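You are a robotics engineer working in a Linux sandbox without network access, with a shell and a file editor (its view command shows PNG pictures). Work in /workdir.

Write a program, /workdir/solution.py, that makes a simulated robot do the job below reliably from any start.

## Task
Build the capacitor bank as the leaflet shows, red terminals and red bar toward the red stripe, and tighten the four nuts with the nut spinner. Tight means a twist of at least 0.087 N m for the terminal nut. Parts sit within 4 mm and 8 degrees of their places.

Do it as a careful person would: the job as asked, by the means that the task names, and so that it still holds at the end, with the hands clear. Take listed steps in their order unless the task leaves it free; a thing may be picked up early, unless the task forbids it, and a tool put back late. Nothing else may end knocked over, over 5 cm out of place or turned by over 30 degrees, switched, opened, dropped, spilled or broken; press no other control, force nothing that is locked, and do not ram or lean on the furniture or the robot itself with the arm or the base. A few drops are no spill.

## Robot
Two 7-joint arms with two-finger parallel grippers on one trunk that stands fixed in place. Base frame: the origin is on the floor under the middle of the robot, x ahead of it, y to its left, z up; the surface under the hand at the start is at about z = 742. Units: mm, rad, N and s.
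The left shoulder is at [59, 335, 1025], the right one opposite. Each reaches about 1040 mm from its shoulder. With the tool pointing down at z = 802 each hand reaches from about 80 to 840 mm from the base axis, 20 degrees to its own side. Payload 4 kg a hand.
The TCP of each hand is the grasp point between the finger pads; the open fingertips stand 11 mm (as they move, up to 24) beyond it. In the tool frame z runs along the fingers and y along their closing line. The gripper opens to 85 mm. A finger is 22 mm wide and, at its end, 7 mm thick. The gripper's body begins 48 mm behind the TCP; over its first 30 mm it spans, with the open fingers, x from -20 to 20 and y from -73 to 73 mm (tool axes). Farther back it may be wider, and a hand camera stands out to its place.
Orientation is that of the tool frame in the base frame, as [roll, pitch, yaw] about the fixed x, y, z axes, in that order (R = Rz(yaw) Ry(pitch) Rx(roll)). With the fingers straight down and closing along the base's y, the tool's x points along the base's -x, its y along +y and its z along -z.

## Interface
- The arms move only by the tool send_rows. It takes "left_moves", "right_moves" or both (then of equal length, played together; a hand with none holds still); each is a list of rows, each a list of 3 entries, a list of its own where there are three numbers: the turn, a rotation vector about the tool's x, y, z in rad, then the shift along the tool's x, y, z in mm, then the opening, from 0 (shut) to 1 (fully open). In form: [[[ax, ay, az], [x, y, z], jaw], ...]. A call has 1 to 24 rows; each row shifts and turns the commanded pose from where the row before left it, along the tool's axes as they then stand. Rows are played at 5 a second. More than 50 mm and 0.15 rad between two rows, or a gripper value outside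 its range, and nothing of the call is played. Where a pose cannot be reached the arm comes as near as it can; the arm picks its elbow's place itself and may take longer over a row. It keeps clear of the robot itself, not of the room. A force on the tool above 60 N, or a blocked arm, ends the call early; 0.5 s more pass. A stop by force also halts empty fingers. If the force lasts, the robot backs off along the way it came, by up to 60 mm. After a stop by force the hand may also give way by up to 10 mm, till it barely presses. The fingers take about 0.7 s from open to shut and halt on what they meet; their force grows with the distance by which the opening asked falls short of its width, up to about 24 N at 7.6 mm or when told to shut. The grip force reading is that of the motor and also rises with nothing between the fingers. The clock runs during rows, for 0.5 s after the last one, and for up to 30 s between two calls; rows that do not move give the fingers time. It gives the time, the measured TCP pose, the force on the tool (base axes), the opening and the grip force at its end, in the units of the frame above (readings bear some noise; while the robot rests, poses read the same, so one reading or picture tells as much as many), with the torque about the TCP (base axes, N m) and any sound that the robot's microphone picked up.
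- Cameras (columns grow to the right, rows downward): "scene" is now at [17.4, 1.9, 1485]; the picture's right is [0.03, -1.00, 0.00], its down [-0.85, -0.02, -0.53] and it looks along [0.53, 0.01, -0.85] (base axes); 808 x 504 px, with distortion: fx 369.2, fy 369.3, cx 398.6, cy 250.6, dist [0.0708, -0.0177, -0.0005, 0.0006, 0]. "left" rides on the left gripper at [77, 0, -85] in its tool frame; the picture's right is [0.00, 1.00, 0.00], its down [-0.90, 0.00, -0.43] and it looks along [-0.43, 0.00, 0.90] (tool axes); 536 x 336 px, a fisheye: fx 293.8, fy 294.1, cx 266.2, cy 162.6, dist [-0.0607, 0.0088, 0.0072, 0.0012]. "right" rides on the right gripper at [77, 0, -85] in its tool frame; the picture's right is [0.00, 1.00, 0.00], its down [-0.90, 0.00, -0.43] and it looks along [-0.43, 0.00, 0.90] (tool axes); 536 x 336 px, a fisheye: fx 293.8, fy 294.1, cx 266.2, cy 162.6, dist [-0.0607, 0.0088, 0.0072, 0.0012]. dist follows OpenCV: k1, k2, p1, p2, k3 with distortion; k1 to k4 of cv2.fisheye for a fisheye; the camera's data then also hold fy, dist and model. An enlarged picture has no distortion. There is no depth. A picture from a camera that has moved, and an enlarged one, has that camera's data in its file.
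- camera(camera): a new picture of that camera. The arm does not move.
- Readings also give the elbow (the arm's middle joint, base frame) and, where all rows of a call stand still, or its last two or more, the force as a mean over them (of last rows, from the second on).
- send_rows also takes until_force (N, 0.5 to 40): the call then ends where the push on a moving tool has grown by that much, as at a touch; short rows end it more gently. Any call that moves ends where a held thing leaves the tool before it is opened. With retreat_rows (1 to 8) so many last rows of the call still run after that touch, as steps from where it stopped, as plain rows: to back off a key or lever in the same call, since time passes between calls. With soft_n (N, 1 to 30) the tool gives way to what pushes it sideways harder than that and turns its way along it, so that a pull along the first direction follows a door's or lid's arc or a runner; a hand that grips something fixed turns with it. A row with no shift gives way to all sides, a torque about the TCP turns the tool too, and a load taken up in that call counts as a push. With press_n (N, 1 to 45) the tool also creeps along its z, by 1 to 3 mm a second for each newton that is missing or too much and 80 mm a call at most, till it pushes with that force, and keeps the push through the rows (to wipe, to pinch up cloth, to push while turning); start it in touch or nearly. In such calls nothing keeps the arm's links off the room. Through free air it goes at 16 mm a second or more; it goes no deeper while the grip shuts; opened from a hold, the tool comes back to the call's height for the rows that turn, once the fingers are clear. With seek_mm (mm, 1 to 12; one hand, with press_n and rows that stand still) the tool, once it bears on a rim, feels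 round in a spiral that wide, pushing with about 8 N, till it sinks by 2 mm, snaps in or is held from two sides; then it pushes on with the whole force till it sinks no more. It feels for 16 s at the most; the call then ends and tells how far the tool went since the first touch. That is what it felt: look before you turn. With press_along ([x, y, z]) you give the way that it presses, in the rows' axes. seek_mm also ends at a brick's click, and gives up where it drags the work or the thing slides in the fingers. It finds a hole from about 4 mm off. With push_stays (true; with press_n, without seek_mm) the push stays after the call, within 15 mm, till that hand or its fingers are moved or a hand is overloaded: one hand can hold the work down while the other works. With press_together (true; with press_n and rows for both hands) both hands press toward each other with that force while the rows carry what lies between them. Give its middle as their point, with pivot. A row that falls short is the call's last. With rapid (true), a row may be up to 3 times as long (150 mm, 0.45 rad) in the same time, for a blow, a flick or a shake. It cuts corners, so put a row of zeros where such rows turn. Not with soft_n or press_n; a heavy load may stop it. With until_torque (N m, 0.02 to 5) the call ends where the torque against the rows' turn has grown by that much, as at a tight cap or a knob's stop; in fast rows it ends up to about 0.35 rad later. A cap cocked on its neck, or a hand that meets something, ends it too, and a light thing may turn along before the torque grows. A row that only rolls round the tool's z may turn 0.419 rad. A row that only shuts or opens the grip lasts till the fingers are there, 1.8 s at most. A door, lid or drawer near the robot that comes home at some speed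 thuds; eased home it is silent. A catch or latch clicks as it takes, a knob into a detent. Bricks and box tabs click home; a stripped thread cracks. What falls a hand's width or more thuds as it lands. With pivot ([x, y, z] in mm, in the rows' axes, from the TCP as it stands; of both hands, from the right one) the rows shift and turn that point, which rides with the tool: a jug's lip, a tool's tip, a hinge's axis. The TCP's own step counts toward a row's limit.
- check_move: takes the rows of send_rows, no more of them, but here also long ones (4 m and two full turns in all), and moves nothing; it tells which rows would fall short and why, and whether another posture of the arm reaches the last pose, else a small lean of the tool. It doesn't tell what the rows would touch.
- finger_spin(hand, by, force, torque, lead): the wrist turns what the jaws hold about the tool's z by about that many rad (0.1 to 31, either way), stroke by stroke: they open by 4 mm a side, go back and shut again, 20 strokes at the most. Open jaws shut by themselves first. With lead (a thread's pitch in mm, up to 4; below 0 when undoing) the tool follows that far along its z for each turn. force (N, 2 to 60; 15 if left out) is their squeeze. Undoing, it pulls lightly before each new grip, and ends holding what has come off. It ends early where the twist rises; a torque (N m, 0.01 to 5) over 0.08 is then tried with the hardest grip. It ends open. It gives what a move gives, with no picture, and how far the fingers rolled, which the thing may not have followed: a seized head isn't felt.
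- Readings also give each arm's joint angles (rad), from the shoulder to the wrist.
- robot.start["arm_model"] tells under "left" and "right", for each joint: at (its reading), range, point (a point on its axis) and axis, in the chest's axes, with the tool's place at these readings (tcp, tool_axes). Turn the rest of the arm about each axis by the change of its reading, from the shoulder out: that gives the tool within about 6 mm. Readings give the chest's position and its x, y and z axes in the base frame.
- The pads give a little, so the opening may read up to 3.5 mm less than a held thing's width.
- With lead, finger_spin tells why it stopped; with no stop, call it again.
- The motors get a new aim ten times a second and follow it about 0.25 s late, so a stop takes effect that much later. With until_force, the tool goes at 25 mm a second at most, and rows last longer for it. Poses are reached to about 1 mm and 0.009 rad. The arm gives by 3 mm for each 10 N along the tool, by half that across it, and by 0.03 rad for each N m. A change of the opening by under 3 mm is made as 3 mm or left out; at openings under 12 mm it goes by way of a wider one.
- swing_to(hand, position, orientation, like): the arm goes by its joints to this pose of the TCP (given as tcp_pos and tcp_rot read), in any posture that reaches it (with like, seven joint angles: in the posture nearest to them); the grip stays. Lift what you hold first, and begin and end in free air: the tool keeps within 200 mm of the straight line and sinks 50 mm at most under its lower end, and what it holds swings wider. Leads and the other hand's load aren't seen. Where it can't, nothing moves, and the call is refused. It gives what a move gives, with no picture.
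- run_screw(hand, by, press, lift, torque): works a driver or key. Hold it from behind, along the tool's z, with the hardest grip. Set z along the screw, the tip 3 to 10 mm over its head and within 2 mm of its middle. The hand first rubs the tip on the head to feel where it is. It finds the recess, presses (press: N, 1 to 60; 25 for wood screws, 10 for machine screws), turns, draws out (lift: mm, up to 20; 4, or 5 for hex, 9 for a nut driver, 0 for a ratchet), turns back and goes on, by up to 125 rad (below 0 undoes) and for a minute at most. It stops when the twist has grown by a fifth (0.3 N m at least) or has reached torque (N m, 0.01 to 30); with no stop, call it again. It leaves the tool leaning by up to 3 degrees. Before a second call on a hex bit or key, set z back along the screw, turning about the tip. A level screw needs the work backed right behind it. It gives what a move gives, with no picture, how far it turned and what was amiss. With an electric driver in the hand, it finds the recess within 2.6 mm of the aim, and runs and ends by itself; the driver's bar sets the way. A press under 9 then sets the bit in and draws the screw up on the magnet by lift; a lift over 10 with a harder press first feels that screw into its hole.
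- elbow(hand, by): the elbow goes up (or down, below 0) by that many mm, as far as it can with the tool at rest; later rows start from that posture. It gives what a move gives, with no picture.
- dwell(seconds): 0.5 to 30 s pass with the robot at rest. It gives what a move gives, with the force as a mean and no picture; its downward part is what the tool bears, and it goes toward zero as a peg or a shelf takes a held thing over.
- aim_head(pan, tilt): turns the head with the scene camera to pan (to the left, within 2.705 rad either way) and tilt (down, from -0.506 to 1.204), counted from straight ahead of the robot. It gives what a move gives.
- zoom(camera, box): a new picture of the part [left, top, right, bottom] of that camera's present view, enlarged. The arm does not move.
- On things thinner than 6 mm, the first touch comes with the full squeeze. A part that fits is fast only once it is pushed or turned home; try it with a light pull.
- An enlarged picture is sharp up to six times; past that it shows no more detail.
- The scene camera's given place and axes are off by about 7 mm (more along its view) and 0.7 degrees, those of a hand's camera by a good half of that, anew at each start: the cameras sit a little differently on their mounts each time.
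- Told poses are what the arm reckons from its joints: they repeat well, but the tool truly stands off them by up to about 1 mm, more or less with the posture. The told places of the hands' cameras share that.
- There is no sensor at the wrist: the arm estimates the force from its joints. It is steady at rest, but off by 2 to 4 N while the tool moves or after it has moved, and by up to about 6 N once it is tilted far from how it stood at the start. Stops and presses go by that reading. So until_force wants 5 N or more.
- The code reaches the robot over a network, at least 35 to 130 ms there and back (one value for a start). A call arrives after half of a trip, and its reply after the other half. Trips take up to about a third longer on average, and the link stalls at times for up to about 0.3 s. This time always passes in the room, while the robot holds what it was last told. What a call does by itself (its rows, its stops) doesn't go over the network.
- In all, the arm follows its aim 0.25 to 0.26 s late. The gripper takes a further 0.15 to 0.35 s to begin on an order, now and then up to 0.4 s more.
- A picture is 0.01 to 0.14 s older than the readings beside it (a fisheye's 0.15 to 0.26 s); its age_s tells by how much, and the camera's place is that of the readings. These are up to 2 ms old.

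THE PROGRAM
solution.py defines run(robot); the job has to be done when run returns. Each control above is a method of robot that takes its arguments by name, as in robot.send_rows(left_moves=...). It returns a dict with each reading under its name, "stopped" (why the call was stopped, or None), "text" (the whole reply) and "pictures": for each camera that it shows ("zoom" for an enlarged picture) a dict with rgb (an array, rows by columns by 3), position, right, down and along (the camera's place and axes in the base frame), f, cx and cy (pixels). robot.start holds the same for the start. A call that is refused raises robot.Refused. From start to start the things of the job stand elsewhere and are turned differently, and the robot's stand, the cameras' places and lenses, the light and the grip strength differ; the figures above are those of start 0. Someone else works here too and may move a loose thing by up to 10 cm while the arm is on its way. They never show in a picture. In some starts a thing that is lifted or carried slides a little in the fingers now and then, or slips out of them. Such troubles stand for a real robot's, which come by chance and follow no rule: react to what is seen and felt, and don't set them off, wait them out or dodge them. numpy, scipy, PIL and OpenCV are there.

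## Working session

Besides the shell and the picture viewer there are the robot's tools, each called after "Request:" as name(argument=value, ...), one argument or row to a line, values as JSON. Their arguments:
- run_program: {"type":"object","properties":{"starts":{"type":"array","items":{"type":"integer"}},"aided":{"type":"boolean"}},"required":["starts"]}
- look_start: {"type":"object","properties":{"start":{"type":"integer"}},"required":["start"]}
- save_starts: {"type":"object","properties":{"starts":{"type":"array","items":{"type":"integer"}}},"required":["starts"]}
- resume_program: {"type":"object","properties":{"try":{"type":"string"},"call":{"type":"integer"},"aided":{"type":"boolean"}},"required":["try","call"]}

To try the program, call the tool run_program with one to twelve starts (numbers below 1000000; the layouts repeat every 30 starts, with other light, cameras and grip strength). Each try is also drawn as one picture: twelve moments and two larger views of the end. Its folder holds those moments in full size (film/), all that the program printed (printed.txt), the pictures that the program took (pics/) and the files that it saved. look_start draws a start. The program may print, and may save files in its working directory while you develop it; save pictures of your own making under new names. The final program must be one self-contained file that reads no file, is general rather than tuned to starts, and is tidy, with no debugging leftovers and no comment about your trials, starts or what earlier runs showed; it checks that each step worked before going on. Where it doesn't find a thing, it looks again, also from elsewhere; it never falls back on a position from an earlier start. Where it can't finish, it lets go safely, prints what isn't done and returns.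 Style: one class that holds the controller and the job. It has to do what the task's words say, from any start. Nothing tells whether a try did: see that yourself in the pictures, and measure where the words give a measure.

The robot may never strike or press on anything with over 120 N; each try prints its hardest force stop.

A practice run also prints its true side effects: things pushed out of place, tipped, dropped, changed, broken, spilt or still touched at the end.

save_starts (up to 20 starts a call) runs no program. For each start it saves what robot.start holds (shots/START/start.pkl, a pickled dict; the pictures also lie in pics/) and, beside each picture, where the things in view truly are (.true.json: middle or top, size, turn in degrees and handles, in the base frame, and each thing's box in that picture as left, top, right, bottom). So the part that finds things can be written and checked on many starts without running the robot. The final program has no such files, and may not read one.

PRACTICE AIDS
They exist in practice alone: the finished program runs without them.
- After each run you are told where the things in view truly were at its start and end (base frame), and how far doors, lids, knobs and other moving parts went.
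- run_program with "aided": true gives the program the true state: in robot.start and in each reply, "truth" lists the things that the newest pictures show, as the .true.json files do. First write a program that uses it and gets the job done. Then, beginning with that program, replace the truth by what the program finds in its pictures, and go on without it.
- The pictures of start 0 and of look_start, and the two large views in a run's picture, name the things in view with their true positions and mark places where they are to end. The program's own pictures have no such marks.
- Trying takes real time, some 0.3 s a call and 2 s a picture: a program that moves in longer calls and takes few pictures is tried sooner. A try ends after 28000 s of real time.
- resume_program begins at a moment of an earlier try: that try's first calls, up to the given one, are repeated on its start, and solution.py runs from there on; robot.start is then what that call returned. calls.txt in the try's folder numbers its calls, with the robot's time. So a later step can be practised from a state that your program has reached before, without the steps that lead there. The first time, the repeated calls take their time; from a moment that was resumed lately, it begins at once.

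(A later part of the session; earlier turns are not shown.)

```bash
cd /workdir; sed -n 1,420p src/main.py
```

```text
"""Builds the capacitor bank from its leaflet and tightens the four nuts with the nut spinner."""
import cv2
import numpy as np
from numpy.linalg import inv, norm
from scipy.spatial.transform import Rotation

HANDS = ("left", "right")
SIDE = {"left": 1, "right": -1}
SHOULDER = {"left": np.array([59.0, 335.0, 1025.0]), "right": np.array([59.0, -335.0, 1025.0])}
UPPER_ARM, FOREARM, WRIST_TO_TCP = 420.8, 314.4, 309.0
TABLE = 742.0
CRUISE = TABLE + 210
FULL_OPENING = 85.0
MAT = np.array([0.52, 1.0, 1.06], np.float32)
LEAFLET_LEAN = 0.51

# The parts, in mm. A part's frame lies in the middle of its underside; the plate's stripe is toward its -y.
RINGS = (-31.0, 31.0)
ROWS = (-11.0, 11.0)
PEGS = (-63.0, -21.0, 21.0, 63.0)
BARS = ("red bar", "blue bar")
PLATE_TOP, CAN_TOP, COLLAR_TOP, STUD_TOP = 5.0, 80.0, 85.3, 96.0
PEG_TOP, NUT_HEIGHT, BAR_THICKNESS = 16.0, 4.8, 2.7
CAPACITORS = ("capacitor 1", "capacitor 2")
STUDS = {"1": (RINGS[0], ROWS[0]), "2": (RINGS[1], ROWS[1]), "3": (RINGS[1], ROWS[0]), "4": (RINGS[0], ROWS[1])}
LOOSE = ("leaflet", "plate", "holder", "spinner", "barrier") + BARS + CAPACITORS

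# A stroke's turn, the wrist's roll at its start, and the twist to tighten to (about twice the 0.087 N m asked).
STROKE, WOUND_ROLL = np.radians(300), 2.6
TIGHT = 0.17

# The spinner's frame lies on its axis in the yellow collar, with x toward the socket.
SPINNER_TIP = 134.3


def other_hand(hand):
    return HANDS[hand == "left"]


def frame(position=(0, 0, 0), turn=(0, 0, 0)):
    """The 4 x 4 frame with that origin and rotation vector."""
    result = np.eye(4)
    result[:3, :3] = Rotation.from_rotvec(turn).as_matrix()
    result[:3, 3] = position
    return result


def flat(x, y, z, yaw=0.0):
    return frame((x, y, z), (0, 0, yaw))


def downward(x, y, z, yaw):
    """A tool frame with the fingers straight down and its x axis toward yaw."""
    return flat(x, y, z, yaw) @ frame(turn=(np.pi, 0, 0))


def lifted(pose, by):
    return frame((0, 0, by)) @ pose


def turn_of(pose):
    return Rotation.from_matrix(pose[:3, :3]).as_rotvec()


def yaw_of(pose):
    return np.arctan2(pose[1, 0], pose[0, 0])


def wrap(angle):
    return (angle + np.pi) % (2 * np.pi) - np.pi


def place(pose, points):
    return np.asarray(points, float) @ pose[:3, :3].T + pose[:3, 3]


def project(view, points):
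    seen = place(inv(view["camera"]), points)
    return seen[..., :2] / np.maximum(seen[..., 2:], 1.0) * view["f"] + view["centre"]


def ramp(value, low, high):
    return np.clip((value - low) / (high - low), 0, 1)


def colour_maps(rgb):
    """How well each pixel fits each colour; rgb is scaled so that the mat reads as MAT."""
    red, green, blue = cv2.split(cv2.GaussianBlur(rgb, (0, 0), 0.9))
    total = red + green + blue + 0.25
    warm, yellow, light = (red - (green + blue) / 2) / total, (green - blue) / total, total / 2.83
    neutral = ramp(abs(warm - 0.02), 0.13, 0.08) * ramp(abs(yellow - 0.02), 0.10, 0.06)
    maps = {
        "blue": ramp(yellow, -0.07, -0.13),
        "red": ramp(warm - 1.5 * yellow, 0.15, 0.28),
        "reddish": ramp(warm - 1.5 * yellow, 0.02, 0.08) * ramp(warm, 0.03, 0.09),
        "tan": ramp(warm, 0.05, 0.11) * ramp(yellow, 0.03, 0.07) * ramp(yellow, 0.27, 0.21),
        "yellow": ramp(yellow, 0.14, 0.20),
        "grey": neutral * ramp(yellow, 0.06, 0.03),
        "light": neutral * ramp(light, 0.9, 1.25),
        "dark": neutral * ramp(light, 1.15, 0.85),
    }
    maps["mat"] = ramp(warm, -0.06, -0.12) * (1 - maps["blue"])
    maps["not mat"] = 1 - maps["mat"]
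    maps["not light"] = 1 - maps["light"]
    maps["any"] = np.full_like(light, 0.5)
    return maps


def contour(x, y, half_x, half_y, corner, z, spacing=2.0):
    """Points round a level rectangle with rounded corners (or a circle), and their outward normals."""
    points, normals = [], []
    for quarter in range(4):
        axes = flat(0, 0, 0, quarter * np.pi / 2)[:3, :3]
        out, across = (half_x, half_y) if quarter % 2 == 0 else (half_y, half_x)
        for part in shares(2 * (across - corner) / spacing):
            points.append(axes @ (out, (2 * part - 1) * (across - corner), 0))
            normals.append(axes[:, 0])
        for angle in shares(corner * np.pi / 2 / spacing) * np.pi / 2:
            normals.append(axes @ (np.cos(angle), np.sin(angle), 0))
            points.append(axes @ (out - corner, across - corner, 0) + corner * normals[-1])
    return np.array(points) + (x, y, z), np.array(normals)


def circle(x, y, radius, z, spacing=2.0):
    return contour(x, y, radius, radius, radius, z, spacing)


def shares(count):
    """The middles of about count equal shares of the span from 0 to 1."""
    return (np.arange(round(count)) + 0.5) / max(1, round(count))


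def grid(xs, ys, zs):
    return np.array([(x, y, z) for x in xs for y in ys for z in zs], float)


def on_leaflet(xs, heights):
    points = grid(xs, [0], heights)
    points[:, 1] = LEAFLET_LEAN * points[:, 2]
    return points


SWEEP = grid([330, 500, 650], [220, 40, -140, -320], [TABLE])
MOUNT = frame((77, 0, -85), (0, -0.4447, 0)) @ flat(0, 0, 0, np.pi / 2)

# The working hand's frame in the spinner's frame, and the height and place where the spinner changes hands.
DRIVING_GRASP = frame((-60, 0, 0), (0, np.pi / 2, 0)) @ flat(0, 0, 0, np.pi / 2)
HANDLE_WIDTH = 30.0
HANDOVER = (420.0, 0.0, 1030.0)


def bar_patches(colour):
    return [(colour, grid([-17, -12, -6, 0, 6, 12, 17], [-2, 3], [3]), 1.5),
            ("tan", grid([-38, -24, 24, 38], [-3, 3], [3]), 1),
            ("not mat", grid([-6, 0, 6], [-5.2], [15, 24]), 0.7),
            ("mat", contour(0, 0, 45, 11, 2, 1, 9)[0], 0.7)]


# What each kind of thing looks like: (colour, points in its own frame, weight).
PATCHES = {
    "plate": [("grey", np.vstack([grid([-69, 69], [-25, -8, 8, 25], [5]), grid([-55, -25, 0, 25, 55], [36], [5])]), 1),
              ("reddish", grid(np.arange(-45, 46, 10), [-36.5], [5]), 1),
              ("mat", contour(0, 0, 80, 47, 2, 2, 18)[0], 1)],
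    "capacitor": [("reddish", circle(0, 0, 22.3, 80, 9)[0], 1),
                  ("dark", np.vstack([grid([-14, 14], [-3, 3, 9], [80]), grid([-9, 9], [2], [80])]), 1),
                  ("red", circle(0, -11, 7.8, 80, 4)[0], 0.7),
                  ("not mat", grid([0], [0], [35, 45, 55]), 0.5),
                  ("mat", circle(0, 0, 33, 45, 12)[0], 0.7)],
    "barrier": [("light", np.vstack([grid([-42, -19, 0, 19, 42], [-19, -9, 9, 19], [3]), grid([-31, 31], [-20, 20], [3])]), 1.5),
                ("not light", grid([-33, -29, 29, 33], [-11, 11], [2]), 1),
                ("mat", contour(0, 0, 50, 27, 2, 1, 12)[0], 1)],
    "red bar": bar_patches("red"),
    "blue bar": bar_patches("blue"),
    "holder": [("tan", grid([-76, -52, -42, -32, -10, 0, 10, 32, 42, 52, 76], [-13, 13], [8]), 2),
               ("mat", contour(0, 0, 85, 24, 2, 4, 16)[0], 1)],
    "nut": [("grey", circle(0, 0, 4.2, 5, 2)[0], 2), ("mat", circle(0, 0, 10, 2, 5)[0], 1)],
    "spinner": [("yellow", grid([-90, -84], [-8, 8], [4]), 1),
                ("dark", grid([-65, -52, -39, -26], [-9, 0, 9], [4]), 1),
                ("yellow", grid([-5, 3], [-7, 0, 7], [4]), 1),
                ("not mat", grid(np.arange(25, 130, 10), [0], [-1]), 1),
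                ("mat", grid(np.arange(25, 100, 12), [-8, 8], [-1]), 1)],
    "leaflet": [("light", np.vstack([on_leaflet(np.arange(-195, 196, 30), [8]), on_leaflet([-204, 204], [30, 60, 90])]), 2),
                ("not light", on_leaflet([-45, -15, 15, 90, 135, 180], [55]), 1),
                ("mat", grid(np.arange(-195, 196, 30), [-8], [0]), 1),
                ("not light", on_leaflet([-218, 218], [10, 25, 40]), 0.4)],
}

BAR_SOLIDS = [(0, 0, 41, 7, 0, 2.7, 2), (0, -5.2, 8.5, 1.2, 0, 26.5, 0)]

# The room that each kind of thing takes up: (x, y, half length, half width, bottom, top, corner radius).
SOLIDS = {
    "plate": [(0, 0, 75, 42, 0, PLATE_TOP, 0)] + [(x, 0, 29.5, 29.5, 0, 27, 29.5) for x in RINGS],
    "capacitor": [(0, 0, 24.5, 24.5, 0, 80, 24.5)] + [(0, y, 5.9, 5.9, 80, COLLAR_TOP, 5.9) for y in ROWS]
                 + [(0, y, 3, 3, COLLAR_TOP, STUD_TOP, 3) for y in ROWS],
    "barrier": [(0, 0, 46, 23, 0, 2.5, 3), (0, 0, 45, 1.25, 0, 10, 0), (0, 0, 15, 1.25, 0, 22, 0)],
    "red bar": BAR_SOLIDS,
    "blue bar": BAR_SOLIDS,
    "holder": [(0, 0, 80, 18, 0, 8, 0)] + [(x, 0, 4, 4, 8, PEG_TOP, 4) for x in PEGS],
    "nut": [(0, 0, 5.4, 5.4, 0, NUT_HEIGHT, 5.4)],
    "stud": [(0, 0, 3, 3, -10, 0, 3)],
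    "spinner": [(-42.5, 0, 52.5, 17, -15, 15, 10), (6, 0, 3, 10.5, -10.5, 10.5, 0), (125, 0, 8, 4, -4, 4, 0), (60, 0, 50, 1.3, -1.3, 1.3, 0)],
    "leaflet": [(0, 97 + LEAFLET_LEAN * z / 2, 210, 97 - LEAFLET_LEAN * z / 2, z, z + 22, 0) for z in range(0, 264, 22)],
}

# How each kind is taken: the point between the fingertips, its width there, the opening to come with,
# and the yaws that the tool may have, all in the thing's own frame.
GRIPS = {
    "capacitor": ((0, 0, 54), 50, 70, np.radians([0, 180, 25, -25, 155, -155])),
    "barrier": ((0, 0, 9), 2.5, 20, np.radians([0, 180])),
    "red bar": ((0, -5.2, 16), 2.5, 16, np.radians([0, 180])),
    "blue bar": ((0, -5.2, 16), 2.5, 16, np.radians([0, 180])),
    "nut": ((0, 0, 0.3), 10, 20, np.radians(np.arange(30, 360, 60))),
    "spinner": ((0, 0, -10), 27, 50, np.radians([0])),
}


# For each kind of part: how high over its seat it first meets the bank, and the opening to let it go with.
SEATING = {"capacitor": (25, 62), "barrier": (16, 14), "red bar": (10.7, 10), "blue bar": (10.7, 10), "nut": (0, 14)}


def kind_of(name):
    return name.rstrip(" 1234")


def top_of(kind):
    return max(solid[5] for solid in SOLIDS[kind])


def radius_of(kind):
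    return max(np.hypot(abs(x) + half_x - corner, abs(y) + half_y - corner) + corner
               for x, y, half_x, half_y, _, _, corner in SOLIDS[kind])


def middle_of(kind, pose):
    """The point to look at when a thing is measured."""
    return place(pose, {"capacitor": (0, 0, CAN_TOP), "spinner": (20, 0, 0)}.get(kind, (0, 0, 0)))


def lying(kind):
    """A thing's frame when it lies on the table, in the level frame on the table under it."""
    return frame((0, 0, 13.3), (0, 0.038, 0)) if kind == "spinner" else np.eye(4)


def solid_points(solids):
    """Points spread through the boxes round these solids."""
    return np.vstack([grid(np.linspace(x - half_x, x + half_x, 3 + int(half_x / 12)),
                           np.linspace(y - half_y, y + half_y, 2 + int(half_y / 6)), np.linspace(bottom, top, 4))
                      for x, y, half_x, half_y, bottom, top, _ in solids])


def grasp_on(kind, yaw):
    """The tool's frame in the frame of the thing that it holds."""
    (x, y, z), width, _, _ = GRIPS[kind]
    return downward(x, y, z + fingertip(width), yaw)


def fingertip(opening):
    """How far the fingertips stand beyond the TCP."""
    return np.sqrt(57 ** 2 - (opening / 2 - 6.3) ** 2) - 33


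def gripper_solids(opening):
    inner, tip = opening / 2, fingertip(opening)
    solids = [(0, 0, 20, 73, -78, -48, 0), (0, 0, 45, 45, -200, -78, 45), (55, 0, 15, 45, -150, -120, 0),
              (84, 0, 18, 22, -120, -78, 0), (0, 0, 20, min(73, inner + 50), -50, tip - 52, 0)]
    for side in (-1, 1):
        solids += [(0, side * (inner + 3.5), 11, 3.5, tip - 37.5, tip, 0),
                   (0, side * (inner + 9.5), 8, 3, tip - 37.5, tip - 6, 0),
                   (0, side * (inner + 15), 14, 15, tip - 52, tip - 37.5, 0)]
    return solids


def clearance(points, pose, solids):
    """How far each point is from the solids of a thing in that pose; below zero inside them."""
    local = place(inv(pose), points)
    nearest = np.full(local.shape[:-1], np.inf)
    for x, y, half_x, half_y, bottom, top, corner in solids:
        beyond = abs(local[..., :2] - (x, y)) - (half_x - corner, half_y - corner)
        aside = norm(np.maximum(beyond, 0), axis=-1) + np.minimum(beyond.max(axis=-1), 0) - corner
        over = np.maximum(bottom - local[..., 2], local[..., 2] - top)
        distance = np.hypot(np.maximum(aside, 0), np.maximum(over, 0)) + np.minimum(np.maximum(aside, over), 0)
        nearest = np.minimum(nearest, distance)
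    return nearest


def level_edge(outline, inside, outside="any", keep=slice(None)):
    """An edge to look for: its points, their tangents and outward normals, and the colours on its two sides."""
    points, normals = outline[0][keep], outline[1][keep]
    return points, np.cross((0, 0, 1), normals), normals, inside, outside


def facing(outline, eye):
    return np.sum((eye - outline[0]) * outline[1], axis=1) > 0


def far_edge(outline, eye, inside, outside="any"):
    return level_edge(outline, inside, outside, ~facing(outline, eye))


def slab_edge(outline, thickness, eye, inside, keep=slice(None)):
    """The border of a flat piece: the foot of the sides that face the eye, and the top of the others."""
    points = outline[0] + np.outer(~facing(outline, eye), (0, 0, thickness))
    return level_edge((points, outline[1]), inside, keep=keep)


def hole(outline):
    return outline[0], -outline[1]


def flanks(centres, axis, radius, eye, inside, outside="any"):
    """The two side lines of a round rod as the eye sees them."""
    toward = np.cross(axis, np.cross(eye - centres, axis))
    distance = norm(toward, axis=1, keepdims=True)
    toward, cosine = toward / distance, np.minimum(np.reshape(radius, (-1, 1)) / distance, 1)
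    normals = [cosine * toward + side * np.sqrt(1 - cosine ** 2) * np.cross(axis, toward) for side in (-1, 1)]
    points = np.vstack([centres + np.reshape(radius, (-1, 1)) * normal for normal in normals])
    return points, np.tile(axis, (len(points), 1)).astype(float), np.vstack(normals), inside, outside


def hexagon(z):
    turns = [flat(0, 0, z, side * np.pi / 3) for side in range(6)]
    points = np.vstack([place(turn, grid([5], np.linspace(-2, 2, 5), [0])) for turn in turns])
    return points, np.repeat([turn[:3, 0] for turn in turns], 5, axis=0)


def edges(kind, eye):
    """The edges by which a thing is measured, as seen from eye; all in the thing's own frame."""
    if kind == "plate":
        found = [far_edge(contour(0, 0, 74.3, 41.3, 1, 4.9, 4), eye, "not mat", "mat"),
                 level_edge(contour(0, -36.5, 50, 3.4, 0, PLATE_TOP, 4), "reddish", "grey")]
        for x in RINGS:
            found += [far_edge(circle(x, 0, 30, 28.2, 4), eye, "dark"), far_edge(hole(circle(x, 0, 25.6, 27.3, 4)), eye, "dark")]
        return found
    if kind == "capacitor":
        found = [far_edge(circle(0, 0, 24.8, 78, 3), eye, "reddish"),
                 level_edge(hole(circle(0, 0, 19.6, 79.8, 3)), "reddish", "dark"),
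                 level_edge(circle(0, ROWS[0], 9.1, 80.3, 1.5), "red")]
        return found + [far_edge(circle(0, y, 5.9, COLLAR_TOP - 0.5, 1.5), eye, "grey") for y in ROWS]
    if kind == "barrier":
        return [slab_edge(contour(0, 0, 46, 23, 3, 0, 3), 2.5, eye, "light")] + [
            slab_edge(hole(contour(x, y, 7.5, 6.3, 6.3, 0)), 2.5, eye, "light") for x in RINGS for y in ROWS]
    if kind in BARS:
        outline = contour(0, 0, 41, 7, 2, 0, 1.5)
        return [slab_edge(outline, 2.7, eye, "tan", abs(outline[0][:, 0]) > 22),
                level_edge(contour(0, -5.2, 8.5, 1.25, 0, 26.6, 1.2), "tan")] + [
            slab_edge(hole(contour(x, 0, 4.5, 3.5, 3.5, 0, 1.5)), 2.7, eye, "tan") for x in RINGS]
    if kind == "holder":
        return [slab_edge(contour(0, 0, 80, 18, 1, 0, 4), 7.5, eye, "tan")]
    if kind == "nut":
        return [level_edge(hexagon(NUT_HEIGHT), "grey")]
    if kind == "stud":
        return [level_edge(circle(0, 0, 2.2, 0, 0.6), "any"), far_edge(circle(0, 0, 2.9, -0.8, 0.6), eye, "grey"),
                flanks(grid([0], [0], np.arange(-4.5, -1, 0.6)), (0, 0, 1), 2.9, eye, "grey")]
    return spinner_edges(eye)


def spinner_edges(eye):
    found = [flanks(grid(stations, [0], [0]), (1, 0, 0), radius, eye, colour) for stations, radius, colour in (
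        (np.arange(-9, 4, 2.0), np.linspace(12.3, 13.5, 7), "yellow"), (np.arange(16, 105, 4.0), 3.3, "any"),
        (np.arange(114, 134, 1.5), 7.25, "any"))]
    bands = [(-79, 15.3, 1, 0.8, "yellow", "dark"), (-14.5, 12, -1, 0.7, "yellow", "dark"),
             (105.7, 3.3, 1, 0.3, "any", "any"), (112.3, 7.25, 1, -0.8 if eye[0] < -100 else 0.3, "any", "any"),
             (SPINNER_TIP - 0.3, 7.1, 1, 0.2, "any", "any")]
    for x, radius, way, least_facing, inside, outside in bands:
        points, normals = (place(frame(turn=(0, np.pi / 2, 0)), part) for part in circle(0, 0, radius, 0, radius / 8))
        keep = normals[:, 1:] @ eye[1:] / norm(eye[1:]) > least_facing
        found.append((points[keep] + (x, 0, 0), np.cross((1, 0, 0), normals[keep]), np.tile((way, 0.0, 0.0), (keep.sum(), 1)), inside, outside))
    return found


class Builder:
    """Controls both arms and does the job."""

    def __init__(self, robot):
        self.robot = robot
        self.readings = robot.start
        self.opening = {hand: FULL_OPENING for hand in HANDS}
        self.lens = robot.start["pictures"]
        self.correction = {}
        self.gain = {}
        self.level = {hand: TABLE for hand in HANDS}
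        self.things = {}
        self.mounted = []
        self.held = {}
        self.overview = None
        self.bank = np.eye(4)
        self.tight = []
        self.homes = {}

    # Arms

    def call(self, name, **arguments):
        self.readings = getattr(self.robot, name)(**arguments)
        return self.readings

    def tool(self, hand):
        turn = Rotation.from_euler("xyz", self.readings[hand + "_tcp_rot"]).as_rotvec()
        return frame(self.readings[hand + "_tcp_pos"], turn)

    def play(self, hand, poses, **options):
        """Sends the hand through these poses and tells why it was stopped, if it was."""
        poses, rows = self.line(hand, poses[0], 45, 0.14) + poses[1:], []
        for before, after in zip([self.tool(hand)] + poses, poses):
            step = inv(before) @ after
            rows.append([turn_of(step).tolist(), step[:3, 3].tolist(), self.opening[hand] / FULL_OPENING])
        for first in range(0, len(rows), 24):
            stopped = self.call("send_rows", **{hand + "_moves": rows[first:first + 24]}, **options)["stopped"]
            if stopped:
                return stopped
        return None

    def line(self, hand, goal, step=40.0, turn=0.13):
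        """Poses along the straight way to goal."""
        start = self.tool(hand)
        shift, spin = goal[:3, 3] - start[:3, 3], turn_of(inv(start) @ goal)
        count = int(max(1, np.ceil(norm(shift) / step), np.ceil(norm(spin) / turn)))
        return [frame(shift * part) @ start @ frame(turn=spin * part) for part in np.arange(1, count + 1) / count]

    def follow(self, hand, poses):
        """Plays poses through free air; the hand has to arrive."""
```

```bash
cd /workdir; sed -n 420,860p src/main.py
```

```text
        """Plays poses through free air; the hand has to arrive."""
        stopped = self.play(hand, poses)
        miss = inv(poses[-1]) @ self.tool(hand)
        if stopped or norm(miss[:3, 3]) > 10 or norm(turn_of(miss)) > 0.05:
            raise RuntimeError(f"the {hand} hand did not arrive ({stopped or 'out of reach'})")

    def move(self, hand, goal, step=40.0):
        self.follow(hand, self.line(hand, goal, step))

    def settle(self, hand, goal, within=0.25):
        """Moves to goal and corrects what the arm misses sideways."""
        for _ in range(4):
            self.move(hand, goal, 25)
            if norm((self.tool(hand) - goal)[:2, 3]) < within:
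                return

    def lower(self, hand, goal, force=8.0):
        """Goes gently to goal, or until it touches something, and tells how many mm short it ended."""
        self.play(hand, self.line(hand, goal, 4), until_force=force)
        return self.tool(hand)[2, 3] - goal[2, 3]

    def grip(self, hand, opening):
        """Drives the fingers to that opening and returns the one that they reach."""
        self.opening[hand] = float(opening)
        self.play(hand, [self.tool(hand)] * 3)
        return self.readings[hand + "_width"]

    @staticmethod
    def bearing(hand, position):
        """Distance and direction of a position from the hand's shoulder, seen from above."""
        x, y = position[:2] - SHOULDER[hand][:2]
        return np.hypot(x, y), np.arctan2(y, x)

    @staticmethod
    def reach(height):
        """How far from its shoulder a downward hand gets at that height."""
        return np.sqrt((UPPER_ARM + FOREARM - 10) ** 2 - (height + WRIST_TO_TCP - SHOULDER["left"][2]) ** 2)

    def roll(self, hand, pose):
        """The wrist's roll in that downward pose; at zero the camera is on the far side."""
        return wrap(yaw_of(pose) - self.bearing(hand, pose[:3, 3])[1])

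    def above(self, hand, position, height, roll):
        """The reachable downward pose at that height that is nearest to position."""
        distance, direction = self.bearing(hand, position)
        distance = np.clip(distance, 250, self.reach(height))
        x, y = SHOULDER[hand][:2] + distance * np.array([np.cos(direction), np.sin(direction)])
        return downward(x, y, height, direction + roll)

    def swing(self, hand, goal, joints=None):
        """Goes to goal by the joints; unless told otherwise, with the elbow straight up."""
        if joints is None:
            wrist = place(goal, (0, 0, -WRIST_TO_TCP))
            distance, direction = self.bearing(hand, wrist)
            span = norm(wrist - SHOULDER[hand])
            bend = np.arccos(min(1, (span ** 2 - UPPER_ARM ** 2 - FOREARM ** 2) / (2 * UPPER_ARM * FOREARM)))
            lean = np.arcsin(distance / span) - np.arcsin(FOREARM * np.sin(bend) / span)
            joints = [-SIDE[hand] * direction, lean, 0, bend, 0, np.pi - lean - bend, -SIDE[hand] * self.roll(hand, goal)]
        orientation = Rotation.from_matrix(goal[:3, :3]).as_euler("xyz")
        reply = self.call("swing_to", hand=hand, position=goal[:3, 3].tolist(), orientation=orientation.tolist(),
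                          like=[float(angle) for angle in joints])
        if reply["stopped"]:
            raise RuntimeError(f"the {hand} arm was stopped ({reply['stopped']})")

    def cruise(self, hand):
        """The height at which the hand, and what hangs from it, passes over everything on the table."""
        if hand not in self.held:
            return CRUISE
        name, hold = self.held[hand]
        return max(CRUISE, TABLE + 135 + place(hold, solid_points(SOLIDS[kind_of(name)]))[:, 2].max())

    def travel(self, hand, goal):
        """Takes a downward hand over everything on the table to the place above goal."""
        start, end = self.tool(hand)[:3, 3], goal[:3, 3]
        roll = self.roll(hand, self.tool(hand))
        corners = [start] + [np.r_[point[:2], max(point[2], self.cruise(hand))] for point in (start, end)]
        poses = []
        for first, last in zip(corners, corners[1:]):
            count = int(np.ceil(norm(last - first) / 32))
            poses += [self.above(hand, point, point[2], roll) for point in np.linspace(first, last, count + 1)[1:]]
        if poses:
            self.follow(hand, poses)
        self.swing(hand, self.above(hand, end, corners[-1][2], np.clip(self.roll(hand, goal), -2.9, 2.9)))

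    def park(self, hand):
        """Takes the hand up and aside, out of the way of the head's camera and of the other arm."""
        direction = 0.0 if hand == "left" else -0.4
        x, y = SHOULDER[hand][:2] + 345 * np.array([np.cos(direction), np.sin(direction)])
        if norm(self.tool(hand)[:3, 3] - (x, y, 1180)) > 20:
            self.travel(hand, downward(x, y, 1180, direction + SIDE[hand] * np.pi / 2))

    # Pictures

    def zoom(self, camera, box):
        """An enlarged picture with its camera's frame. A hand's camera is placed from the TCP, which reads truer."""
        picture = self.robot.zoom(camera=camera, box=[float(edge) for edge in box])["pictures"]["zoom"]
        axes = np.column_stack([picture["right"], picture["down"], picture["along"]])
        pose = frame(picture["position"], Rotation.from_matrix(axes).as_rotvec())
        if camera in HANDS:
            pose[:3, 3] = self.tool(camera)[:3, 3] + pose[:3, :3] @ MOUNT[:3, :3].T @ MOUNT[:3, 3]
        return {"rgb": self.balanced(camera, picture["rgb"]), "f": picture["f"], "centre": (picture["cx"], picture["cy"]),
                "camera": pose @ self.correction.get(camera, np.eye(4))}

    def balanced(self, camera, rgb):
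        """The picture without its colour cast, judged by the mat where enough of it shows."""
        rgb = rgb.astype(np.float32)
        red, green, blue = cv2.split(rgb)
        mat = (red < 0.7 * green) & (abs(blue - 1.05 * green) < 0.2 * green) & (green > 30)
        if mat.mean() > 0.15 or camera not in self.gain:
            self.gain[camera] = MAT / np.median(rgb[mat] if mat.any() else rgb.reshape(-1, 3), axis=0)
        return rgb * self.gain[camera]

    def look(self, hand, point, radius):
        """An enlarged picture of the hand's camera that holds everything within radius of point."""
        self.call("dwell", seconds=0.5)
        lens = self.lens[hand]
        seen = place(inv(self.tool(hand) @ MOUNT @ self.correction.get(hand, np.eye(4))), point)
        angle = np.arctan2(norm(seen[:2]), seen[2])
        bent = angle * (1 + lens["dist"][0] * angle ** 2)
        middle = seen[:2] / max(norm(seen[:2]), 1e-6) * bent * lens["f"] + (lens["cx"], lens["cy"])
        size = np.array(lens["rgb"].shape[1::-1])
        half = np.clip(lens["f"] * np.arctan2(radius, norm(seen)), 55, 0.45 * size.min())
        middle = np.clip(middle, half, size - half)
        view = self.zoom(hand, np.r_[middle - half, middle + half])
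        view["gripper"] = [(self.tool(each), gripper_solids(self.readings[each + "_width"])[4 * (each == hand):]) for each in HANDS]
        return view

    @staticmethod
    def search(view, kind, low, high, height, count=1, cell=2.0):
        """The places between the corners low and high where a thing of that kind, lying at that height, fits the picture best.

        Returns pairs of a score from 0 to 1 and a frame, the best first.
        """
        maps = colour_maps(view["rgb"])
        pad = int(max(norm(points[:, :2], axis=1).max() for _, points, _ in PATCHES[kind]) / cell) + 2
        xs, ys = (start + cell * np.arange(-pad, (end - start) // cell + pad) for start, end in zip(low, high))
        rows, columns = len(xs) - 2 * pad, len(ys) - 2 * pad
        plane = np.stack(np.meshgrid(xs, ys, [height + lying(kind)[2, 3]], indexing="ij"), axis=-1)[:, :, 0]
        layers = {}
        for colour, points, _ in PATCHES[kind]:
            for z in set(points[:, 2]):
                pixels = project(view, plane + (0, 0, z)).astype(np.float32)
                layers[colour, z] = cv2.remap(maps[colour], pixels, None, cv2.INTER_LINEAR, borderValue=0.2)
        yaws = np.radians(np.arange(-120, -59, 2) if kind == "leaflet" else np.arange(-180, 180, 4))
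        best, best_yaw = np.zeros((rows, columns)), np.zeros((rows, columns))
        for yaw in yaws:
            total = 0
            for colour, points, weight in PATCHES[kind]:
                cells = np.rint(place(flat(0, 0, 0, yaw), points)[:, :2] / cell).astype(int) + pad
                found = sum(layers[colour, z][i:i + rows, j:j + columns] for (i, j), z in zip(cells, points[:, 2]))
                total = total + weight * np.log(0.02 + found / len(points))
            score = np.exp(total / sum(weight for _, _, weight in PATCHES[kind]))
            best_yaw[score > best] = yaw
            best = np.maximum(best, score)
        places = []
        for _ in range(count):
            i, j = np.unravel_index(best.argmax(), best.shape)
            places.append((best[i, j], flat(xs[i + pad], ys[j + pad], height, best_yaw[i, j]) @ lying(kind)))
            best[np.hypot(*np.ogrid[-i:rows - i, -j:columns - j]) * cell < 35] = 0
        return places

    @staticmethod
    def find_edges(view, kind, pose, span, blockers):
        """Looks up to span mm to both sides of the thing's edges.

        Returns, for each edge point in plain view: the point, the pixel where the edge was found,
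        the edge's normal in mm per pixel, and how clear the edge was (0 to 1).
        """
        eye = view["camera"][:3, 3]
        if "maps" not in view:
            view["maps"], view["smooth"] = colour_maps(view["rgb"]), cv2.GaussianBlur(view["rgb"], (0, 0), 0.8)
        results = []
        for points, tangents, normals, inside, outside in edges(kind, place(inv(pose), eye)):
            spots = place(pose, points)
            distance = norm(eye - spots, axis=1, keepdims=True)
            steps = np.r_[1.5:30:1.5, 30:220:3]
            rays = spots[:, None] + steps[:, None] * ((eye - spots) / distance)[:, None]
            pixels = project(view, spots)
            clear = ((pixels > 4) & (pixels < np.array(view["rgb"].shape[1::-1]) - 5)).all(axis=1)
            for other, solids in [(pose, SOLIDS[kind][1:])] + blockers:
                clear &= (clearance(rays, other, solids) > np.minimum(0.12 * steps - 0.3, 1.2)).all(axis=1)
            if not clear.any():
                continue
            along = project(view, place(pose, points + 0.05 * tangents)) - pixels
            across = along[:, ::-1] * (1, -1) / norm(along, axis=1, keepdims=True)
            across *= np.sign(np.sum(across * (project(view, place(pose, points + 0.05 * normals)) - pixels), axis=1))[:, None]
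            points, pixels, across, scale = points[clear], pixels[clear], across[clear], distance[clear] / view["f"]
            limit = int(np.ceil(2 * max(span / scale.mean(), 2)))
            offsets = np.arange(-limit - 6, limit + 7) / 2
            probes = (pixels[:, None] + offsets[:, None] * across[:, None]).astype(np.float32)
            colour, inner, outer = (cv2.remap(image, probes, None, cv2.INTER_CUBIC, borderMode=cv2.BORDER_REPLICATE)
                                    for image in (view["smooth"], view["maps"][inside], view["maps"][outside]))
            step = colour[:, 8:-4] - colour[:, 4:-8]
            step -= 0.5 * step.mean(axis=2, keepdims=True)
            strength = norm(step, axis=2)
            likely = (0.15 + inner[:, :-12].clip(0, 1)) * (1.15 - inner[:, 12:].clip(0, 1)) * (0.5 + outer[:, 12:].clip(0, 1))
            peak = (strength >= np.roll(strength, 1, axis=1)) & (strength >= np.roll(strength, -1, axis=1))
            merit = peak * np.minimum(strength / 0.15, 1 + 0.3 * strength) * likely
            best = (merit * np.exp(-0.7 * np.linspace(-1, 1, 2 * limit + 1) ** 2))[:, 1:-1].argmax(axis=1) + 1
            each = np.arange(len(best))
            before, at, after = (strength[each, best + shift] for shift in (-1, 0, 1))
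            offset = offsets[best + 6] + 0.25 * np.clip((before - after) / np.minimum(before - 2 * at + after, -1e-6), -2, 2)
            results.append((points, pixels + offset[:, None] * across, across * scale, ramp(merit[each, best], 0.04, 0.3)))
        if not results:
            return np.zeros((0, 3)), np.zeros((0, 2)), np.zeros((0, 2)), np.zeros(0)
        return tuple(np.concatenate(column) for column in zip(*results))

    def fit(self, views, kind, guess, spread, spans=(4, 2, 1, 0.7), blockers=(), camera_spread=(0,) * 6, axes=None):
        """Fits a thing's edges to the pictures.

        spread tells how far off guess may be, along and about axes (its own, if none are given), and camera_spread
        the same for the camera's mount. Returns the pose, the share of its edges that agree, and the mount's change.
        """
        axes = guess if axes is None else axes
        spread = np.r_[spread, camera_spread]
        free = np.flatnonzero(spread)

        def moved(values):
            change = np.zeros(12)
            change[free] = values * spread[free]
            return axes @ frame(change[:3], change[3:6]) @ inv(axes) @ guess, frame(change[6:9], change[9:])

        def misses(values):
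            pose, mount = moved(values)
            return np.concatenate([
                np.sum((project(dict(view, camera=view["camera"] @ mount), place(pose, points)) - pixels) * normals, axis=1)
                for view, (points, pixels, normals, _) in zip(views, found)])

        values = np.zeros(len(free))
        for span in spans:
            pose, mount = moved(values)
            found = []
            for view in views:
                shifted = dict(view, camera=view["camera"] @ mount)
                found.append(self.find_edges(shifted, kind, pose, span, list(blockers) + view["gripper"]))
                view.update(maps=shifted["maps"], smooth=shifted["smooth"])
            clarity = np.concatenate([columns[3] for columns in found])
            if len(clarity) < 8:
                return guess, 0.0, np.eye(4)
            for tolerance in np.array([0.6, 0.4, 0.25, 0.25]) * span:
                miss = misses(values)
                slopes = np.column_stack([(misses(values + 1e-4 * unit) - miss) / 1e-4 for unit in np.eye(len(free))])
                weights = clarity / (1 + (miss / tolerance) ** 2) ** 2 * 2000 * len(views) / len(miss)
                values -= np.linalg.solve(slopes.T * weights @ slopes + np.eye(len(free)), slopes.T * weights @ miss + values)
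        pose, mount = moved(values)
        return pose, np.mean((clarity > 0.3) & (abs(misses(values)) < 0.45)), mount

    # Finding things

    def in_hand(self):
        return [name for name, _ in self.held.values()]

    def loose(self):
        """The things that lie on the mat."""
        return [name for name in LOOSE if name not in self.mounted + self.in_hand()]

    def note(self, name, pose):
        """Notes where a thing is; what is mounted on the plate goes with the plate."""
        self.things[name] = pose
        if name == "plate":
            for other in self.mounted:
                self.things[other] = pose @ inv(self.bank) @ self.things[other]
            self.bank = pose

    def obstacles(self, *but):
        return [(pose, SOLIDS[kind_of(name)]) for name, pose in self.things.items() if name not in list(but) + self.in_hand()]

    def vacant(self, pose, *but):
        """Whether no other thing is known to stand in that place."""
        return all(clearance(pose[:3, 3] + (0, 0, 2), *obstacle) > 0 for obstacle in self.obstacles(*but))

    def survey(self):
        """Looks over the mat with the head's camera and notes where the loose things lie."""
        for hand in HANDS:
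            self.park(hand)
        self.call("aim_head", pan=0.0, tilt=1.0)
        lens = self.lens["scene"]
        box = np.tile([lens["cx"], lens["cy"]], 2) + lens["f"] * np.array([-0.62, -0.45, 0.62, 0.33])
        self.overview = self.zoom("scene", box)
        names = self.loose()
        for name in names:
            self.things.pop(name, None)
        for name in names:
            for score, pose in self.search(self.overview, kind_of(name), (200, -460), (860, 400), TABLE, 5):
                if score > 0.45 and self.vacant(pose, *(self.mounted if name == "plate" else [])):
                    self.note(name, pose)
                    break

    def blockers(self, name):
        """What may hide the named thing, other than the grippers: the bank's parts and what the hands hold."""
        poses = {other: self.things[other] for other in self.mounted}
        poses.update({other: self.tool(hand) @ hold for hand, (other, hold) in self.held.items()})
        return [(pose, SOLIDS[kind_of(other)]) for other, pose in poses.items() if other != name]

    def measure(self, hand, name, view, slack=2.0):
        """Refines the pose of a thing that lies about where it is noted; tells whether it is there."""
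        kind, guess = kind_of(name), self.things[name]
        spread = (slack, slack, 0 if hand in self.correction else 6, 0, 0, 0 if kind == "stud" else slack / radius_of(kind))
        turns = [0, 0.35, -0.35] if kind == "nut" else [0, np.pi] if kind in BARS and name not in self.mounted else [0]
        spans = [span for span in (6, 4, 2.5, 1.5, 1, 0.7) if span <= max(1.6 * slack, 1.5)]
        axes = flat(*guess[:3, 3], yaw_of(guess))
        fits = [self.fit([view], kind, guess @ flat(0, 0, 0, turn), spread, spans, self.blockers(name), axes=axes) for turn in turns]
        pose, agreement, _ = max(fits, key=lambda result: result[1] - 0.02 * (result is not fits[0]))
        if agreement < (0.45 if kind == "spinner" else 0.55):
            return False
        self.note(name, pose)
        return True

    def inspect(self, hand, name, slack=2.0):
        """Takes a picture of a thing and measures it."""
        kind = kind_of(name)
        return self.measure(hand, name, self.look(hand, middle_of(kind, self.things[name]), radius_of(kind) + 12), slack)

    def sight(self, hand, name, position):
        """Looks with the hand's camera for a loose thing at or near position."""
        kind = kind_of(name)
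        self.use(hand)
        roll = np.clip(self.roll(hand, self.tool(hand)), -2.5, 2.5)
        self.travel(hand, self.above(hand, position, CRUISE, roll))
        view = self.look(hand, np.r_[position[:2], TABLE], 200)
        places = self.search(view, kind, position[:2] - 125, position[:2] + 125, self.level[hand], 3)
        for score, pose in sorted(places, key=lambda entry: norm((entry[1][:3, 3] - position)[:2]) > 20):
            self.note(name, pose)
            if score > 0.55 and self.vacant(pose, name, "nut", *self.loose()[1:]) and self.measure(hand, name, view, 4):
                return hand in self.correction or self.calibrate(hand, name)
        del self.things[name]
        return False

    def calibrate(self, hand, name):
        """Finds how the hand's camera sits on its mount by looking at one thing from several poses."""
        kind, pose = kind_of(name), self.things[name]
        first = np.copysign(1.6, self.roll(hand, self.tool(hand)))
        views = []
        for roll, height, tilts in ((first, 1000, [0]), (0, CRUISE, [0.35, -0.35]), (-first, 890, [0])):
            station = self.above(hand, pose[:3, 3], height, roll)
            self.travel(hand, station)
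            for tilt in tilts:
                self.move(hand, station @ frame(turn=(tilt, 0, 0)))
                views.append(self.look(hand, pose[:3, 3], radius_of(kind) + 25))
            self.move(hand, station)
        pose, agreement, change = self.fit(views, kind, pose, (10, 10, 10, 0, 0, 0.05), (14, 10, 7, 4, 2, 1, 0.7, 0.7),
                                           camera_spread=(5, 5, 5, 0.01, 0.01, 0.01))
        if agreement < 0.7:
            return False
        self.correction[hand], self.level[hand] = change, (pose @ inv(lying(kind)))[2, 3]
        self.note(name, pose)
        return True

    def nearer_hand(self, position):
        return min(HANDS, key=lambda hand: self.bearing(hand, position)[0] - 250 * (hand == "left"))

    def use(self, hand):
        self.park(other_hand(hand))

    def find(self, name, hand=None):
        """Locates a loose thing: where it was last seen, else from the head, else by sweeping the mat.

        Returns the hand that saw it.
        """
        if name == "nut":
            return self.find_nut(hand)
        for attempt in range(3):
            if attempt or name not in self.things:
                self.survey()
            if name in self.things:
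                position = self.things[name][:3, 3]
                seeker = hand or self.nearer_hand(position)
                if self.sight(seeker, name, position):
                    return seeker
        for position in SWEEP:
            seeker = self.nearer_hand(position)
            if self.sight(seeker, name, position):
                return seeker
        raise RuntimeError(f"the {name} is nowhere to be seen")

    def find_nut(self, hand):
        """Locates a loose nut: on the holder, else on the mat."""
        seeker = self.find("holder", hand)
        holder = self.things["holder"]
        for x in PEGS:
            self.things["nut"] = holder @ flat(x, 0, PEG_TOP)
            if self.inspect(seeker, "nut", 1.0):
                return seeker
        for position in np.vstack([holder[:3, 3], self.bank[:3, 3], SWEEP]):
            seeker = hand or self.nearer_hand(position)
            if self.sight(seeker, "nut", position):
                return seeker
        raise RuntimeError("a nut is nowhere to be seen")

    # Handling things

    def room(self, tool, opening, *but):
        """How much room the gripper has to the things around it in that pose."""
        points = place(tool, solid_points([solid for solid in gripper_solids(opening) if not solid[6]]))
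        return min([100] + [clearance(points, *obstacle).min() for obstacle in self.obstacles(*but)])

    def ease(self, hand, tool, opening, *but):
        """How well the hand can work in that pose: below zero it cannot, and one is as good as it gets."""
        distance = self.bearing(hand, tool[:3, 3])[0]
        return min(1, (self.reach(tool[2, 3] + 30) - distance) / 40, (distance - 215) / 40,
                   (2.95 - abs(self.roll(hand, tool))) / 0.4, self.room(tool, opening, *but) / 15)

    def plan(self, name, seats, hands):
        """The best way of taking a thing to one of these seats: how good it is, the hand, the grasp and the seat's index."""
        kind = kind_of(name)
        _, width, opening, yaws = GRIPS[kind]
        options = []
        for hand in hands:
            for rank, yaw in enumerate(yaws):
                grasp = grasp_on(kind, yaw)
                taking = self.things[name] @ grasp
                ease_of_taking = self.ease(hand, taking, opening, name, "holder" if kind == "nut" else name)
                for index, seat in enumerate(seats):
                    ease = min(ease_of_taking, self.ease(hand, seat @ grasp, width, name, *self.mounted))
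                    turning = abs(self.roll(hand, taking) - self.roll(hand, seat @ grasp))
                    merit = min(ease, 0.6) + 0.2 * (hand == "left") - 0.03 * rank * (kind != "nut") - 0.02 * turning
                    options.append((merit if ease > 0 else ease - 1, ease, hand, grasp, index))
        return max(options, key=lambda option: option[0])[1:]

    def free_places(self, name):
        """Poses on the bare mat, within reach of both hands, where the thing can be laid down."""
        kind = kind_of(name)
        mat = colour_maps(self.overview["rgb"])["mat"]
        outline = solid_points(SOLIDS[kind]) * (1, 1, 0)
        places = []
        for position in grid(np.arange(300, 601, 25), np.arange(-200, 201, 25), [TABLE]):
            if max(self.bearing(hand, position)[0] for hand in HANDS) < self.reach(CRUISE) - 20:
                for yaw in np.radians([0, 45, -45, 90]):
                    pose = flat(*position, yaw)
                    points = place(pose, outline)
                    room = min(clearance(points, *obstacle).min() for obstacle in self.obstacles(name))
                    bare = cv2.remap(mat, project(self.overview, points)[None].astype(np.float32), None, cv2.INTER_LINEAR)
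                    places.append((min(room, 70) * bare.mean() ** 4, pose @ lying(kind)))
        return [pose for _, pose in sorted(places, key=lambda entry: -entry[0])[:8]]

    def pick(self, hand, name, grasp):
        """Takes a thing that has just been found; tells whether it is in the hand."""
        kind = kind_of(name)
        (_, _, depth), width, opening, _ = GRIPS[kind]
        over = top_of(kind) - depth + 8
        self.opening[hand] = opening
```

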